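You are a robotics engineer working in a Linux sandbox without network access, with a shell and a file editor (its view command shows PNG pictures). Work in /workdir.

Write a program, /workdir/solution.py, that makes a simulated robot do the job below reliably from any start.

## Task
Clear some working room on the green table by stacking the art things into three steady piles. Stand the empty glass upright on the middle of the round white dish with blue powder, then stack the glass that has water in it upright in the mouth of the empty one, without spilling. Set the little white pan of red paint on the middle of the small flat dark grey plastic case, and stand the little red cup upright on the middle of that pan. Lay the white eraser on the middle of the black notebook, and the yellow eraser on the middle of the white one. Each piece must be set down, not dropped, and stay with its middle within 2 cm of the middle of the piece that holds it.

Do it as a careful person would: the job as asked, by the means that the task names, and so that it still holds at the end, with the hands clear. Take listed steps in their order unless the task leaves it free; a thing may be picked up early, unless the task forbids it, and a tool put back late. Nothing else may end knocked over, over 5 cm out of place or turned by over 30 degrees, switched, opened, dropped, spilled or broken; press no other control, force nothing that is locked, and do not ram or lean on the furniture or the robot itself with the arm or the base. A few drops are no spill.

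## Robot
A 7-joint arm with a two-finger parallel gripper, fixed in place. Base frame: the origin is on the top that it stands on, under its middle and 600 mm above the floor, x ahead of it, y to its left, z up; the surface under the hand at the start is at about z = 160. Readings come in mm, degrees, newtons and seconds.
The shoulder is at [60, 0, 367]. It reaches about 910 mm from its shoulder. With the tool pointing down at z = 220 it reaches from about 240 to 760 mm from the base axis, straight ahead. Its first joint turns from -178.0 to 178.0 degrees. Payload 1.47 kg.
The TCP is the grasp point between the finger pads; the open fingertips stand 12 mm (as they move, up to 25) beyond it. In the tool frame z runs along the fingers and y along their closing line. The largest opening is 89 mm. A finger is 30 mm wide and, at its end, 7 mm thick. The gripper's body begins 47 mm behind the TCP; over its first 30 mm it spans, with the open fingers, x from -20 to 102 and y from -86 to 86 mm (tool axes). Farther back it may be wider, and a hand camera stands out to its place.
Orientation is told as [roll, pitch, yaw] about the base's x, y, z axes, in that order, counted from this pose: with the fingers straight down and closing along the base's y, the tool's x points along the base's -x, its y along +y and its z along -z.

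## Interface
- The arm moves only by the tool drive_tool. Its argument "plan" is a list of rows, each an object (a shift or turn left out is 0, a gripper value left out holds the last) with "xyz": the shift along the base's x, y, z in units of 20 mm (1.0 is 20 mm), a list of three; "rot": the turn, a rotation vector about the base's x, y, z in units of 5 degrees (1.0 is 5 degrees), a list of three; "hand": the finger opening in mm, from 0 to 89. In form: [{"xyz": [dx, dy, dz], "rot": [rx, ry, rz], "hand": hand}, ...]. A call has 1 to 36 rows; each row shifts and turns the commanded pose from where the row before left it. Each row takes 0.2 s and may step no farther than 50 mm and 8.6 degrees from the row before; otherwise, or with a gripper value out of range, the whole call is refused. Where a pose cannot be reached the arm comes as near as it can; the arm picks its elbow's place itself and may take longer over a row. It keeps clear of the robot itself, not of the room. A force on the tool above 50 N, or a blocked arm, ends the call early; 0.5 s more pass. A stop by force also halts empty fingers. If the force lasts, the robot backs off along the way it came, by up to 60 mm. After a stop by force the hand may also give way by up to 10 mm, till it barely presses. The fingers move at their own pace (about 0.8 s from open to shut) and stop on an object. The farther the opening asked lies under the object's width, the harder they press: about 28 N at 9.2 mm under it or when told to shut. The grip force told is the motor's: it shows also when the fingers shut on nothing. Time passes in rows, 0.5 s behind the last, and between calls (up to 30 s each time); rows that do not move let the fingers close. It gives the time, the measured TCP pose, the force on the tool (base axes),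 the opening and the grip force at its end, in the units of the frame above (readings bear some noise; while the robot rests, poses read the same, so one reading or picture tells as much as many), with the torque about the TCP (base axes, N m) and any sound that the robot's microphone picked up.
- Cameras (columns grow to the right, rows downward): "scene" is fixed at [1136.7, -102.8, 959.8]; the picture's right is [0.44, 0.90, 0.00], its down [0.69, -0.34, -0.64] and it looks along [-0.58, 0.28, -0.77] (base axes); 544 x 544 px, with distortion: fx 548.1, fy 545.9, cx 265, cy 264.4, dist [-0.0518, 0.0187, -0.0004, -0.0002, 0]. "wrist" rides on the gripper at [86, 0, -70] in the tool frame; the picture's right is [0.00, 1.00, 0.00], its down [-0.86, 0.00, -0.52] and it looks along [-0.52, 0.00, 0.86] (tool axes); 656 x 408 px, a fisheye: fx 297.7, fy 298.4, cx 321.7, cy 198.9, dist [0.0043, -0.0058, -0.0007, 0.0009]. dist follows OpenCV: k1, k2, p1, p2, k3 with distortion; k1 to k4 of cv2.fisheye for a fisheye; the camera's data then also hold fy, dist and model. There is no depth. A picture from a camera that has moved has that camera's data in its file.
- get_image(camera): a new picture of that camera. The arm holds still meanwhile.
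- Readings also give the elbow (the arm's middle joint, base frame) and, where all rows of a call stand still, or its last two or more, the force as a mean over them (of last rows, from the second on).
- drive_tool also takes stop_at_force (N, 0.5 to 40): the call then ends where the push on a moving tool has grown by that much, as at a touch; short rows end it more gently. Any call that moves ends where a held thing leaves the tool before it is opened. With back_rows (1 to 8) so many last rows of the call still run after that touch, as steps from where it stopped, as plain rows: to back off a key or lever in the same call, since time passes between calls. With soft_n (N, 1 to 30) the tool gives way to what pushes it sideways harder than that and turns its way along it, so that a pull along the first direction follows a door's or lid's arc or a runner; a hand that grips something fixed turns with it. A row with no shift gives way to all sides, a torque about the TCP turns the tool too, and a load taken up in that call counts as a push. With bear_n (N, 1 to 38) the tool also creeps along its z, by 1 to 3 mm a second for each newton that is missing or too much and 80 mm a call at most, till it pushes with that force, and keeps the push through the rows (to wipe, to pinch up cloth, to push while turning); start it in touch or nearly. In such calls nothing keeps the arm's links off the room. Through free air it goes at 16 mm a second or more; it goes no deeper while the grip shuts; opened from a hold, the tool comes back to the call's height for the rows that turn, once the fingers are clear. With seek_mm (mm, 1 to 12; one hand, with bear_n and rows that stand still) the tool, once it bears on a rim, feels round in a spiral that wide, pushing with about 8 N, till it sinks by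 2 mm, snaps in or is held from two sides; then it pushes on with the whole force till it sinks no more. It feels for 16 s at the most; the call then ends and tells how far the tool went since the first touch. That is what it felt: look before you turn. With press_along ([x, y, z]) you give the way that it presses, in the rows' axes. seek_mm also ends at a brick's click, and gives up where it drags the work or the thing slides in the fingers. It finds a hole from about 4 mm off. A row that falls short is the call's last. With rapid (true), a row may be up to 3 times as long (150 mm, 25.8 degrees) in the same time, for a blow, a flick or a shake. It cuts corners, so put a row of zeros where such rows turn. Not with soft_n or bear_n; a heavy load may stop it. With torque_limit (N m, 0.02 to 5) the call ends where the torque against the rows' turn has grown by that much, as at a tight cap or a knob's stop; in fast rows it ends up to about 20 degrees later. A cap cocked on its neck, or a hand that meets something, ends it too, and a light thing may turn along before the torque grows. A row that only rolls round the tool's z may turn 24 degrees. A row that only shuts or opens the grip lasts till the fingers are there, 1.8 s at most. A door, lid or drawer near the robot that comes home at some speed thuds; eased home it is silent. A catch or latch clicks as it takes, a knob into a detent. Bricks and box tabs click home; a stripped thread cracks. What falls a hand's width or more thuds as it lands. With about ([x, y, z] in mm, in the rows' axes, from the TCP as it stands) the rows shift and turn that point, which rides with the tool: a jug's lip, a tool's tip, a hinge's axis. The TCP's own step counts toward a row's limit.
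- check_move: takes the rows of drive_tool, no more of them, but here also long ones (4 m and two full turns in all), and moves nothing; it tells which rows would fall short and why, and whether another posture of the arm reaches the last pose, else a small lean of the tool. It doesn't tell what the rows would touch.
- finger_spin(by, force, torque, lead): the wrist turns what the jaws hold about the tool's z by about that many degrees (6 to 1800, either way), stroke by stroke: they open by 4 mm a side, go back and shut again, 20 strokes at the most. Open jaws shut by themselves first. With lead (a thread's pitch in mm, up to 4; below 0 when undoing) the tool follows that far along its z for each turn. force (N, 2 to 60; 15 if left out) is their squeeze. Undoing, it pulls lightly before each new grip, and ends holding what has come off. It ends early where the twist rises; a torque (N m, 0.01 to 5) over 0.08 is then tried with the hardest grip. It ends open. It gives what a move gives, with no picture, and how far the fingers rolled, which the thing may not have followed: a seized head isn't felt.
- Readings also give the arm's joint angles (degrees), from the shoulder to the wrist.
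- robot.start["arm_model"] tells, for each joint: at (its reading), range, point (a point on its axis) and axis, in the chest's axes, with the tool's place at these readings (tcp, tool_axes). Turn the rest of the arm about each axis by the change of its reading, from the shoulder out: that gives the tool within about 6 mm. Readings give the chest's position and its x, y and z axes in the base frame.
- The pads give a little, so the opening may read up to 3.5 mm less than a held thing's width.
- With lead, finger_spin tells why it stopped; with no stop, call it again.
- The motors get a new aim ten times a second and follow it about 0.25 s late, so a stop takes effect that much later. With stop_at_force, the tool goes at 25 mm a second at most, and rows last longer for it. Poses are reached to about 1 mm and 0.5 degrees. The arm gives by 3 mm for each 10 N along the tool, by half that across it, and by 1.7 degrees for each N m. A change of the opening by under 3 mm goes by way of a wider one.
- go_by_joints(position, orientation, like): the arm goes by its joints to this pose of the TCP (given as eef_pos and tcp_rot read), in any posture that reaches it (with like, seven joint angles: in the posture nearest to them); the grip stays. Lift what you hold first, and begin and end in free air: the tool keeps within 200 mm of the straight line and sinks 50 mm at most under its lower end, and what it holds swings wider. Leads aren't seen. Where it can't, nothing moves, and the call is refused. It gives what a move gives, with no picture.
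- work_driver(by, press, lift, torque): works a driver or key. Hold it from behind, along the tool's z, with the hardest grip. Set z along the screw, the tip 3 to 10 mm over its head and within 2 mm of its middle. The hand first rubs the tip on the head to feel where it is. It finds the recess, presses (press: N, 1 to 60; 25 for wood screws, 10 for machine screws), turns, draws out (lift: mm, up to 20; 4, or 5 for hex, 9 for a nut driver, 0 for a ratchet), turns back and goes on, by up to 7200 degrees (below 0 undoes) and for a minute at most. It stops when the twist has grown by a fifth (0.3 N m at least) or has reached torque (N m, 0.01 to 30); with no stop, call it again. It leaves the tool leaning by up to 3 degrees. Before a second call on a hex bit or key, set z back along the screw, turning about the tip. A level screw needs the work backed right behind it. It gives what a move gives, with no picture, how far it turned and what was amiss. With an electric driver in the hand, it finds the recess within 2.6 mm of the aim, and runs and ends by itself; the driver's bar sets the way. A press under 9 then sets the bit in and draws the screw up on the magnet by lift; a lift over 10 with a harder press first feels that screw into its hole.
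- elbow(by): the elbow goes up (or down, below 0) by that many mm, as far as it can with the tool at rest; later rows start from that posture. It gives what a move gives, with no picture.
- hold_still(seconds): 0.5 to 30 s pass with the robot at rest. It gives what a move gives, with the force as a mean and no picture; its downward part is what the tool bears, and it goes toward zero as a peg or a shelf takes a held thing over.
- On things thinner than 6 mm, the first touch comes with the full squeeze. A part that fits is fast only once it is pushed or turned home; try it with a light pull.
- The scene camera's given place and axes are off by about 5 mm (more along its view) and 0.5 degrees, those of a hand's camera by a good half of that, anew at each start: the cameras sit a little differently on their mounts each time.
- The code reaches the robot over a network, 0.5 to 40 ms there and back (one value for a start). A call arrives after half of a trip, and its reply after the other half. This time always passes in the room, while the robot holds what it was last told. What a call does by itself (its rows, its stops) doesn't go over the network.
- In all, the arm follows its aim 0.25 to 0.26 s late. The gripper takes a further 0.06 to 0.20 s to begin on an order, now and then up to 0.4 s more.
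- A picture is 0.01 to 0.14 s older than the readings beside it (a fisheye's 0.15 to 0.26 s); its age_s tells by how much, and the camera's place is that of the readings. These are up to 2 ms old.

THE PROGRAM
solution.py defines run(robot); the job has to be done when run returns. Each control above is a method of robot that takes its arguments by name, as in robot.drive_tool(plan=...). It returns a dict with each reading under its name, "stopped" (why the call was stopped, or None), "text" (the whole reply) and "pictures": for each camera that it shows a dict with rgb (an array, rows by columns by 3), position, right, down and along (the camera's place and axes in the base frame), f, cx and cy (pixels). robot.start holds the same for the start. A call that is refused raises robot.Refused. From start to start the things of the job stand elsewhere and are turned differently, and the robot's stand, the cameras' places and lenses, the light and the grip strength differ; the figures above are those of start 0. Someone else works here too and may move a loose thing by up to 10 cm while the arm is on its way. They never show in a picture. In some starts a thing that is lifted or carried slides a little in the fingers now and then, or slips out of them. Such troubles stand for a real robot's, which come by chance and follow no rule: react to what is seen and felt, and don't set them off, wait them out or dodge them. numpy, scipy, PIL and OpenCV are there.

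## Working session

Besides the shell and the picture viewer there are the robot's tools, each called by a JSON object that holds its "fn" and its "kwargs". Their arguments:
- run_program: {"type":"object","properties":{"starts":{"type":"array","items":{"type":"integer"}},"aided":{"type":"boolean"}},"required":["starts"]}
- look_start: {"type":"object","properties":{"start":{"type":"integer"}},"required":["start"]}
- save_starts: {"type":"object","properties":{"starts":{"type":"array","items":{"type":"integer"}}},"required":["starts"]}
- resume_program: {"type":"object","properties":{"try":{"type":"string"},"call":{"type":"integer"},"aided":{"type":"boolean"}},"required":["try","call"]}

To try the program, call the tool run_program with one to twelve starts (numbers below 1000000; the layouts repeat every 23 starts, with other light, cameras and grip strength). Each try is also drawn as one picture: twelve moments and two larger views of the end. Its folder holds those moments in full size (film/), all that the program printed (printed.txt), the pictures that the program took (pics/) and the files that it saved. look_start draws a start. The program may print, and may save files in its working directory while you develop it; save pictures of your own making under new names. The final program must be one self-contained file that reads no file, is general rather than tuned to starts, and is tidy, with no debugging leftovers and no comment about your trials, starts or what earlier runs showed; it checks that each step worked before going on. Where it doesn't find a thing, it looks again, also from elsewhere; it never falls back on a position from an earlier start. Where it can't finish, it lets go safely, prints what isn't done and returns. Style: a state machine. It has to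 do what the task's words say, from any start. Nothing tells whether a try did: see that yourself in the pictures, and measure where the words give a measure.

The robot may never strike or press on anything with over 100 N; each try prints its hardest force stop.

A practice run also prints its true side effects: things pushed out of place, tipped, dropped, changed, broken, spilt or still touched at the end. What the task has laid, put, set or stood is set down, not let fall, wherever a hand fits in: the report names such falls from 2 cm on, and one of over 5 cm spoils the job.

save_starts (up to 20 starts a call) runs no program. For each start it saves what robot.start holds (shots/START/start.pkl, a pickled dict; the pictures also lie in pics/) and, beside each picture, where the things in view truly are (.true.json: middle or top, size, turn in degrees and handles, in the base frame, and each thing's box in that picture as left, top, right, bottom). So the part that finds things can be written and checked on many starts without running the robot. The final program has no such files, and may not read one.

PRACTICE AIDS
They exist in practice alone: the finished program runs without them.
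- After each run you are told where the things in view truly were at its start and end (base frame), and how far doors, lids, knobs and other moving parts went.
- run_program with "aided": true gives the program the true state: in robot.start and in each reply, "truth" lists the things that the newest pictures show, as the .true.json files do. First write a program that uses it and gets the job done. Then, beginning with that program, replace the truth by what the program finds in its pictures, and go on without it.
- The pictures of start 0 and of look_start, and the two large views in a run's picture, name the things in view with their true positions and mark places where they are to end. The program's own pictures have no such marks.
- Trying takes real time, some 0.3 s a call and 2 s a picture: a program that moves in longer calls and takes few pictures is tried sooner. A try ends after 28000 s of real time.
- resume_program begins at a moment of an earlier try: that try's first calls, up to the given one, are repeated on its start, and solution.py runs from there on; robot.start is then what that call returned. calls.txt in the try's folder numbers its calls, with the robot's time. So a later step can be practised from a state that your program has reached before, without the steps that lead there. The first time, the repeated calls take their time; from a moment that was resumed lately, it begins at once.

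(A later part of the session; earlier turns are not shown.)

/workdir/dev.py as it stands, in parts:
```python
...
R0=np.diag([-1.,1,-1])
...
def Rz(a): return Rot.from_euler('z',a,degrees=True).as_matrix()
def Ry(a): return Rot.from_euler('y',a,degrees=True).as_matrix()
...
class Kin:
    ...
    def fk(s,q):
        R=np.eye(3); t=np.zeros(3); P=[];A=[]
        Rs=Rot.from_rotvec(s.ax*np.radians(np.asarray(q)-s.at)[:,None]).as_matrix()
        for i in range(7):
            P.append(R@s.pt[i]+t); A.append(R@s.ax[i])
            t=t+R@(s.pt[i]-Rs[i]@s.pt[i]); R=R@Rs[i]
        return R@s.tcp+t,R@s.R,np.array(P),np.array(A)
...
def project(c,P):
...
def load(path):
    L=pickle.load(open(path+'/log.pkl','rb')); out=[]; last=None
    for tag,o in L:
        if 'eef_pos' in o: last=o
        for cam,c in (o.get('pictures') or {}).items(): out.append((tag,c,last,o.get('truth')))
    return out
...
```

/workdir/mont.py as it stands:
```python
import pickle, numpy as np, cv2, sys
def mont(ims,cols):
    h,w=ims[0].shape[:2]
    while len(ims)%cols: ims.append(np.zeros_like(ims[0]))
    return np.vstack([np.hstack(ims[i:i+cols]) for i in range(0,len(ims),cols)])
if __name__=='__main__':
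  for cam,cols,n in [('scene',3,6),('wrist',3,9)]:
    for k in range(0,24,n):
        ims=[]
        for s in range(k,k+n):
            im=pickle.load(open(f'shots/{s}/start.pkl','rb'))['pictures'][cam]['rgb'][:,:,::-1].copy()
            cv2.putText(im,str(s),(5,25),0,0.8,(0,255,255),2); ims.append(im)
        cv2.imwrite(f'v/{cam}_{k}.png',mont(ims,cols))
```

```bash
cd /workdir; head -13 runs/007_start0/printed.txt | cut -c1-100; cat > t.py <<'E'
from dev import *
L=load('runs/007_start0')
ims=[]
for tag,c,o,_ in L:
    if c['model']!='fisheye':
        u,v=project(c,[855,246,260]).astype(int)
        ims.append(cv2.resize(c['rgb'][v-100:v+70,u-80:u+60,::-1],None,fx=2.4,fy=2.4,interpolation=cv2.INTER_CUBIC))
ims.append(L[-2][1]['rgb'][:,:,::-1])
cv2.imwrite('v/b.png',np.hstack(ims))
L=load('runs/006_start0')
ims=[]
for tag,c,o,_ in L:
    if c['model']=='fisheye' and not 'glass' in tag and any(tag.endswith(x) for x in ['above','near','lifted','done']):
        im=c['rgb'][100:,130:520,::-1].copy(); cv2.putText(im,tag,(20,20),0,0.6,(0,255,255),2); ims.append(im)
cv2.imwrite('v/a.png',mont(ims,4))
E
python3 t.py
```

```text
   still [855.4, 246.8, 347.7] [0.1, 49.9, -163.0] [-1.2, -0.6, -4.6] [0.05, 0.01, -0.03]
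rel [0 0 3] [855.6, 247.0, 351.2] [0.1, 49.9, -163.0] [0.3, 0.9, -3.0] [-0.03, 0.01, -0.01] 
rel [ 0  0 -3] [855.0, 246.8, 346.8] [0.1, 49.9, -163.0] [0.2, -0.5, -3.3] [-0.05, 0.04, -0.03] 
rel [0 0 3] [854.1, 246.3, 350.3] [0.1, 49.9, -163.0] [0.2, 0.3, -4.0] [-0.01, 0.01, -0.03] 
rel [ 0  0 -3] [854.2, 246.3, 346.3] [0.1, 49.9, -163.0] [-0.3, 0.3, -4.2] [-0.03, 0.01, 0.02] 
rel [0.5 0.  0. ] [854.2, 246.3, 346.7] [0.1, 49.9, -163.0] [-0.2, 0.6, -3.4] [0.02, 0.01, 0.0] 
rel [0.5 0.  0. ] [855.5, 245.9, 346.4] [0.1, 49.9, -163.0] [0.0, 0.5, -5.0] [-0.01, 0.0, 0.01] 
rel [0.  0.5 0. ] [855.4, 245.9, 346.5] [0.1, 49.9, -163.0] [-0.1, 0.7, -4.8] [0.03, -0.03, 0.01] 
rel [0.  0.5 0. ] [856.1, 247.2, 346.0] [0.1, 49.9, -163.0] [0.1, 0.0, -3.2] [-0.02, 0.03, 0.02] 
rel [-1 -1  0] [855.2, 246.0, 345.4] [0.1, 49.9, -163.0] [-0.3, -0.4, -4.5] [-0.04, 0.01, -0.02] 
rel [0.  0.  0.2] [854.0, 245.8, 346.3] [0.1, 49.9, -163.0] [-0.2, -0.8, -4.8] [-0.02, 0.01, -0.02] 
rel [ 0.   0.  -0.2] [854.2, 245.7, 345.3] [0.1, 49.9, -163.0] [-0.2, 0.6, -5.3] [-0.01, 0.02, -0.01
rel [ 0  0 10] [854.9, 245.7, 355.5] [0.1, 49.9, -163.0] [-0.6, -0.5, -4.5] [0.0, -0.02, 0.0] 
```

View /workdir/v/b.png

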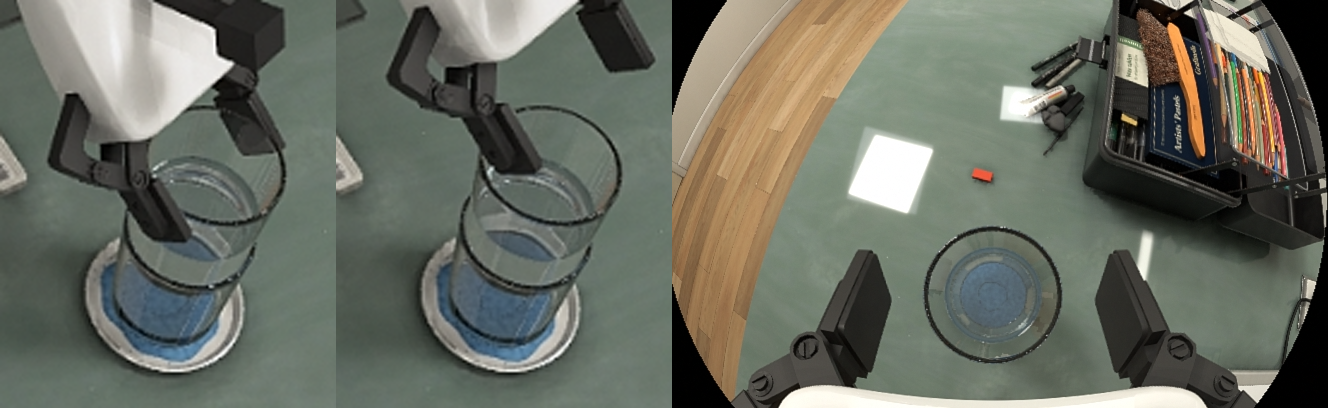

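View /workdir/v/a.png

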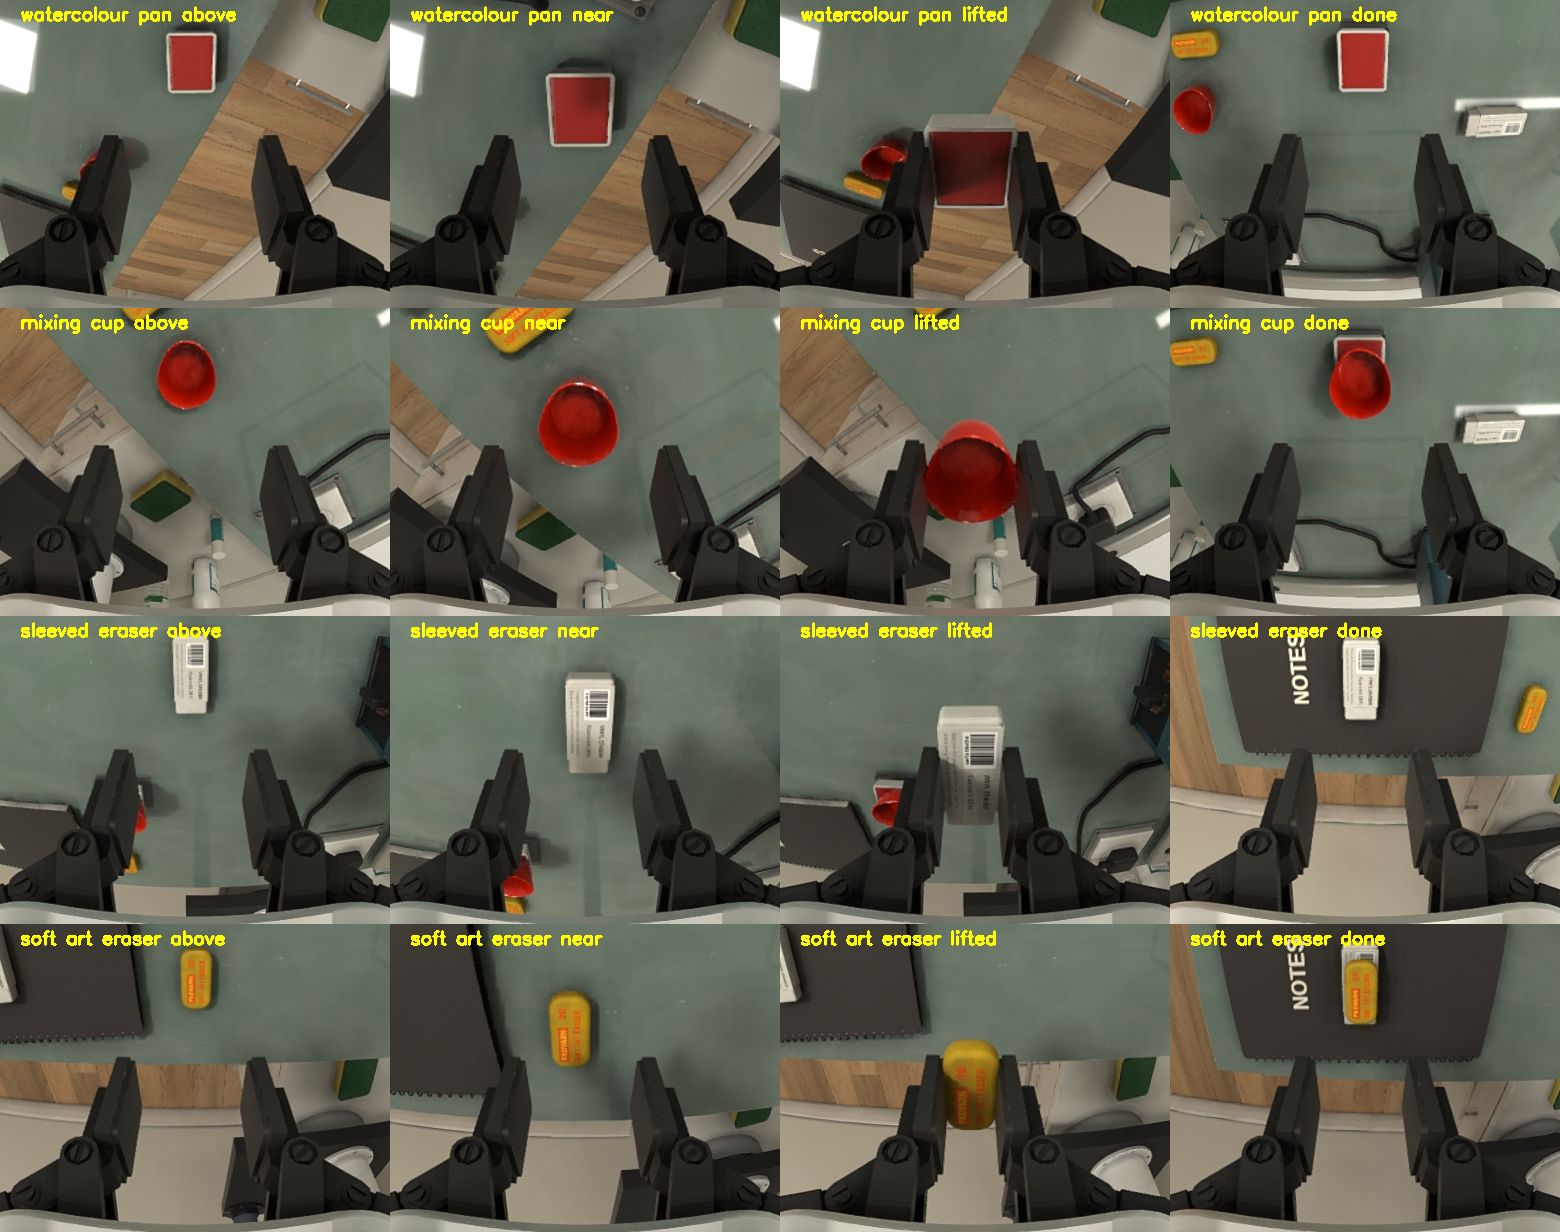

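```bash
cd /workdir
cat > p_head.py <<'E'
"""Stacks the art things on the green table into three piles.

Lengths are in mm and angles in degrees, in the robot's base frame.  A pose of the hand is
(x, y, z, heading, lean): the camera stands out towards the heading, the fingers lean from
straight down towards it, and their closing line is always level.
"""
from dataclasses import dataclass

import cv2
import numpy as np
from scipy import ndimage
from scipy.optimize import least_squares
from scipy.spatial import cKDTree
from scipy.spatial.transform import Rotation

SHOULDER = np.array([60.0, 0.0, 367.0])
UP = np.array([0.0, 0.0, 1.0])
TOOL_DOWN = np.diag([-1.0, 1.0, -1.0])
CAMERA_ON_TOOL = np.array([86.0, 0.0, -70.0])
WIDE_OPEN = 89.0
NOMINAL_TABLE = 160.0


def wrap(angle, period=360.0):
    return (angle + period / 2) % period - period / 2


def unit(angle):
    angle = np.radians(angle)
    return np.stack([np.cos(angle), np.sin(angle)], -1)


def bearing(xy):
    """Direction of a place as seen from the shoulder."""
    xy = np.asarray(xy)
    return np.degrees(np.arctan2(xy[..., 1] - SHOULDER[1], xy[..., 0] - SHOULDER[0]))


def tool_axes(pose):
    """Rotation matrices (tool to base) of one or many poses."""
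    pose = np.asarray(pose, float)
    heading, lean = np.radians(pose[..., 3]), np.radians(pose[..., 4])
    ch, sh, cl, sl = np.cos(heading), np.sin(heading), np.cos(lean), np.sin(lean)
    x = np.stack([ch * cl, sh * cl, sl], -1)
    z = np.stack([ch * sl, sh * sl, -cl], -1)
    return np.stack([x, np.cross(z, x), z], -1)


def make_pose(xy, z, heading, lean):
    """A pose whose heading is counted within half a turn of the arm's own direction."""
    ahead = bearing(xy)
    return np.array([xy[0], xy[1], z, ahead + wrap(heading - ahead), lean], float)


def raised(pose, by):
    return pose + np.array([0, 0, by, 0, 0])


def tip_depth(opening):
    """How far the fingertips stand beyond the TCP; they swing on 53.5 mm links."""
    return np.sqrt(53.5 ** 2 - (opening / 2 - 10) ** 2) - 28.5

E
cat > p_arm.py <<'E'

class Arm:
    """Drives the robot along poses and keeps track of the pose that it was last told."""

    def __init__(self, robot):
        self.robot = robot
        self.reading = robot.start
        self.aim = None
        self.aim_axes = None

    @property
    def position(self):
        return np.array(self.reading["eef_pos"], float)

    @property
    def axes(self):
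        return Rotation.from_euler("xyz", self.reading["tcp_rot"], degrees=True).as_matrix() @ TOOL_DOWN

    @property
    def opening(self):
        return self.reading["opening"]

    @property
    def pose(self):
        x, y, z = self.axes.T
        heading = np.degrees(np.arctan2(y[0], -y[1]))
        return make_pose(self.position, self.position[2], heading, np.degrees(np.arctan2(x[2], -z[2])))

    def adopt_reading(self):
        self.aim, self.aim_axes = self.pose, self.axes

    def unfold(self, pose):
        """Goes to a pose by the joints, into the posture with the elbow up."""
        orientation = Rotation.from_matrix(tool_axes(pose) @ TOOL_DOWN).as_euler("xyz", degrees=True)
        self.reading = self.robot.go_by_joints(position=pose[:3].tolist(), orientation=orientation.tolist(),
                                               like=Posture(pose[None]).joints[0].tolist())
        self.adopt_reading()

    def move(self, goal, speed=150.0, touch=None):
        """Moves in a straight line, easing in and out; returns why it was stopped, or None."""
        start = self.aim.copy()
        change = goal - start
        seconds = max(np.linalg.norm(change[:3]) / speed, np.hypot(*change[3:]) / min(0.2 * speed + 8, 26))
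        count = int(np.ceil(seconds / 0.2)) + 1
        share = np.linspace(0, 1, count + 1)[1:]
        if touch is None:
            share = (1 - np.cos(np.pi * share)) / 2
        poses = start + share[:, None] * change
        for first in range(0, count, 35):
            stopped = self._drive(poses[first:first + 35], touch)
            if stopped:
                return stopped
        return None

    def _drive(self, poses, touch):
        rows, place, axes = [], self.aim[:3], self.aim_axes
        for pose in poses:
            turn = Rotation.from_matrix(tool_axes(pose) @ axes.T).as_rotvec(degrees=True)
            rows.append({"xyz": ((pose[:3] - place) / 20).tolist(), "rot": (turn / 5).tolist()})
            place, axes = pose[:3], tool_axes(pose)
        options = {} if touch is None else {"stop_at_force": touch}
        self.reading = self.robot.drive_tool(plan=rows + [{"xyz": [0, 0, 0]}], **options)
        miss = self.position - place
        stopped = self.reading["stopped"] or ("fell short" if np.linalg.norm(miss) > 6 else None)
        if stopped:
            self.adopt_reading()
        else:
            # The readings scatter round the commanded pose, so only a part of the miss is believed.
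            twist = Rotation.from_matrix(self.axes @ axes.T).as_rotvec()
            self.aim = poses[-1] + np.r_[0.25 * miss, 0, 0]
            self.aim_axes = Rotation.from_rotvec(0.25 * twist).as_matrix() @ axes
        return stopped

    def set_opening(self, opening):
        self.reading = self.robot.drive_tool(plan=[{"hand": float(np.clip(opening, 0, WIDE_OPEN))}])

    def load(self, seconds=3.0):
        """Mean downward force on the tool."""
        self.reading = self.robot.hold_still(seconds=seconds)
        return -self.reading["force"][2]

E
cat > p_post.py <<'E'

class Posture:
    """Where the arm's links are at many poses, with the elbow up in the arm's plane."""

    UPPER_ARM, UPPER_BEND = np.hypot(293, 52.5), np.arctan2(52.5, 293)
    FOREARM, FORE_BEND = np.hypot(342.5, 77.5), np.arctan2(77.5, 342.5)
    WRIST_BACK, WRIST_ASIDE = 247.0, 76.0

    def __init__(self, poses):
        axes = tool_axes(poses)
        along = axes[:, :, 2]
        flange = poses[:, :3] - self.WRIST_BACK * along
        wrist = flange - self.WRIST_ASIDE * np.c_[unit(bearing(poses)), np.zeros(len(poses))]
        for _ in range(12):
            azimuth = bearing(wrist)
            out = np.c_[unit(azimuth), np.zeros(len(poses))]
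            normal = np.cross(UP, out)
            span = np.linalg.norm(wrist - SHOULDER, axis=1)
            rise = np.arcsin((wrist[:, 2] - SHOULDER[2]) / span)
            upper = rise + self._corner(self.UPPER_ARM, span, self.FOREARM) + self.UPPER_BEND
            fore = rise - self._corner(self.FOREARM, span, self.UPPER_ARM) - self.FORE_BEND
            forearm = out * np.cos(fore)[:, None] + UP * np.sin(fore)[:, None]
            hinge = np.cross(forearm, along)
            hinge = hinge * np.sign((hinge * normal).sum(1))[:, None] + 0.02 * normal
            hinge /= np.linalg.norm(hinge, axis=1)[:, None]
            wrist = (wrist + 2 * (flange + self.WRIST_ASIDE * np.cross(hinge, along))) / 3
        self.wrist, self.forearm, self.hinge, self.flange = wrist, forearm, hinge, flange
        self.slack = self.UPPER_ARM + self.FOREARM - span
        self.joints = np.c_[azimuth, 90 - np.degrees(upper), np.zeros(len(poses)), np.degrees(upper - fore),
                            self._turn(normal, hinge, forearm), self._turn(forearm, along, hinge),
                            self._turn(hinge, -axes[:, :, 1], along)]

    @staticmethod
    def _corner(a, b, opposite):
        return np.arccos(np.clip((a * a + b * b - opposite * opposite) / (2 * a * b), -1, 1))

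    @staticmethod
    def _turn(a, b, axis):
        return np.degrees(np.arctan2((np.cross(a, b) * axis).sum(1), (a * b).sum(1)))

    @property
    def feasible(self):
        joints = np.abs(self.joints)
        return (self.slack > 2.5) & (joints[:, 3] < 160) & (joints[:, 4] < 50) & (joints[:, 6] < 160)

E
cat p_head.py p_post.py > t.py; cat >> t.py <<'E'
import dev,pickle
np.set_printoptions(precision=1,suppress=True,linewidth=150)
st=pickle.load(open(f'shots/0/start.pkl','rb')); k=dev.Kin(st['arm_model'])
P=np.array([[560,0,200,0,0],[600,300,200,120,0],[600,300,200,120,15],[700,200,200,-100,-15],[940,40,240,2,50],[680,300,240,26,50],[680,300,240,46,50],[400,100,470,10,31],[800,300,400,50,45]],float)
po=Posture(P)
for p,q,f,s in zip(P,po.joints,po.feasible,po.slack):
    t,R,J,A=k.fk(q); print(q,t-p[:3],np.abs(R-tool_axes(p)).max().round(3),f,s.round())
a=[]
for s in range(40):
    c=pickle.load(open(f'shots/{s}/start.pkl','rb'))['pictures']['scene']
    h=c['position']+c['along']*(160-c['position'][2])/c['along'][2]; a.append(int(bearing(h)))
print(a)
E
python3 t.py
```

```text
[  0.   15.3   0.  120.    0.   44.7   0. ] [-0.1 -0.1  0.1] 0.0 True 217.0
[ 29.1  35.9   0.   88.    0.   56.1 -90.9] [ 0.1 -0.2  0.1] 0.0 True 101.0
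[  24.2   37.2    0.    86.4   17.1   59.1 -105. ] [ 0.4 -1.6 -0.3] 0.006 True 96.0
[ 13.5  42.5   0.   79.2  16.8  53.5 104. ] [ 0.1 -1.5 -0.3] 0.006 True 76.0
[ 2.6 74.1  0.  37.8 -1.4 18.1  1.8] [-0.2  0.  -0.1] 0.0 True 5.0
[ 25.6  32.2   0.  115.1  -0.9 -17.3   0.6] [-0.1 -0.2 -0.1] 0.0 True 197.0
[  14.7   37.9    0.    95.7   85.    23.5 -106.4] [ 56.9 -93.5 -32.8] 0.015 False 126.0
[ 18.9 -48.7   0.  144.3  -5.5  53.8  10.9] [-0.3  0.4  0. ] 0.002 True 328.0
[ 17.6  42.7   0.   61.   33.8  41.6 -50.9] [ 0.3 -2.5 -1.6] 0.009 True 35.0
[21, 5, -18, 28, 38, 11, 17, 18, 21, 12, 2, 30, -30, 19, 26, 21, 13, 4, 5, 4, 7, 8, 17, 18, 28, -16, 24, 22, 7, 13, -4, 15, 15, 16, 8, -17, 9, 21, 5, 16]
```

```bash
cd /workdir; sed -i 's/+ 0.02 \* normal/+ 0.005 * normal/' p_post.py; cat p_head.py p_post.py p_arm.py > solution.py; cat >> solution.py <<'E'
def run(robot):
    import pickle
    arm=Arm(robot); log=[]
    def pic(tag,cam='wrist'):
        o=robot.get_image(camera=cam); log.append((tag,o['pictures'][cam],dict(arm.reading,truth=None),o['truth']))
        for t in o['truth']: T[t['name']]=t
    T={t['name']:t for t in robot.start['truth']}
    for cam in('scene','wrist'): log.append(('start',robot.start['pictures'][cam],dict(arm.reading,pictures=None,truth=None),robot.start['truth']))
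    names=['spare glass','water glass','chalk powder dish','watercolour pan','chalk case','mixing cup','sleeved eraser','notebook','soft art eraser']
    b=[bearing(np.array(T[n]['centre'])) for n in names]; mid=(max(b)+min(b))/2
    def P(r,a,z,h,l): return make_pose(SHOULDER[:2]+r*unit(a),z,a+h,l)
    try:
        arm.unfold(P(420,mid,480,0,20))
        for r,a,h,l in [(420,22,0,22),(420,0,0,22),(420,-22,0,22),(690,-20,0,31),(690,0,0,31),(690,20,0,31)]:
            s=arm.move(P(r,mid+a,470,h,l),200); pic('survey')
            if s: print(s)
        for n in names:
            g=np.array(T[n]['centre']); a=bearing(g); r=np.linalg.norm(g[:2]-SHOULDER[:2])
            tall=[np.array(t['centre'][:2]) for k,t in T.items() if k!=n and ('glass' in k or k=='electric pencil sharpener')]
            if 'glass' in n: p=P(min(r,865),a,305,0,50)
            elif 'dish' in n: p=P(r,a,320,0,45)
            else:
                z=305 if min(np.linalg.norm(t-g[:2]) for t in tall)<175 else 225
                p=P(r,a,z,wrap(T[n]['yaw']-a,180),0)
                if not Posture(p[None]).feasible[0] or r>660: p=P(r,a,305,0,25)
            q=arm.aim.copy(); q[2]=350; s1=arm.move(q,200)
            q=p.copy(); q[2]=350; s2=arm.move(q,200); s3=arm.move(p,100,touch=8)
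            if s1 or s2 or s3: print(n,s1,s2,s3)
            pic(n)
    finally:
        pickle.dump(log,open('log.pkl','wb'))
E
```

```text
(no output)
```

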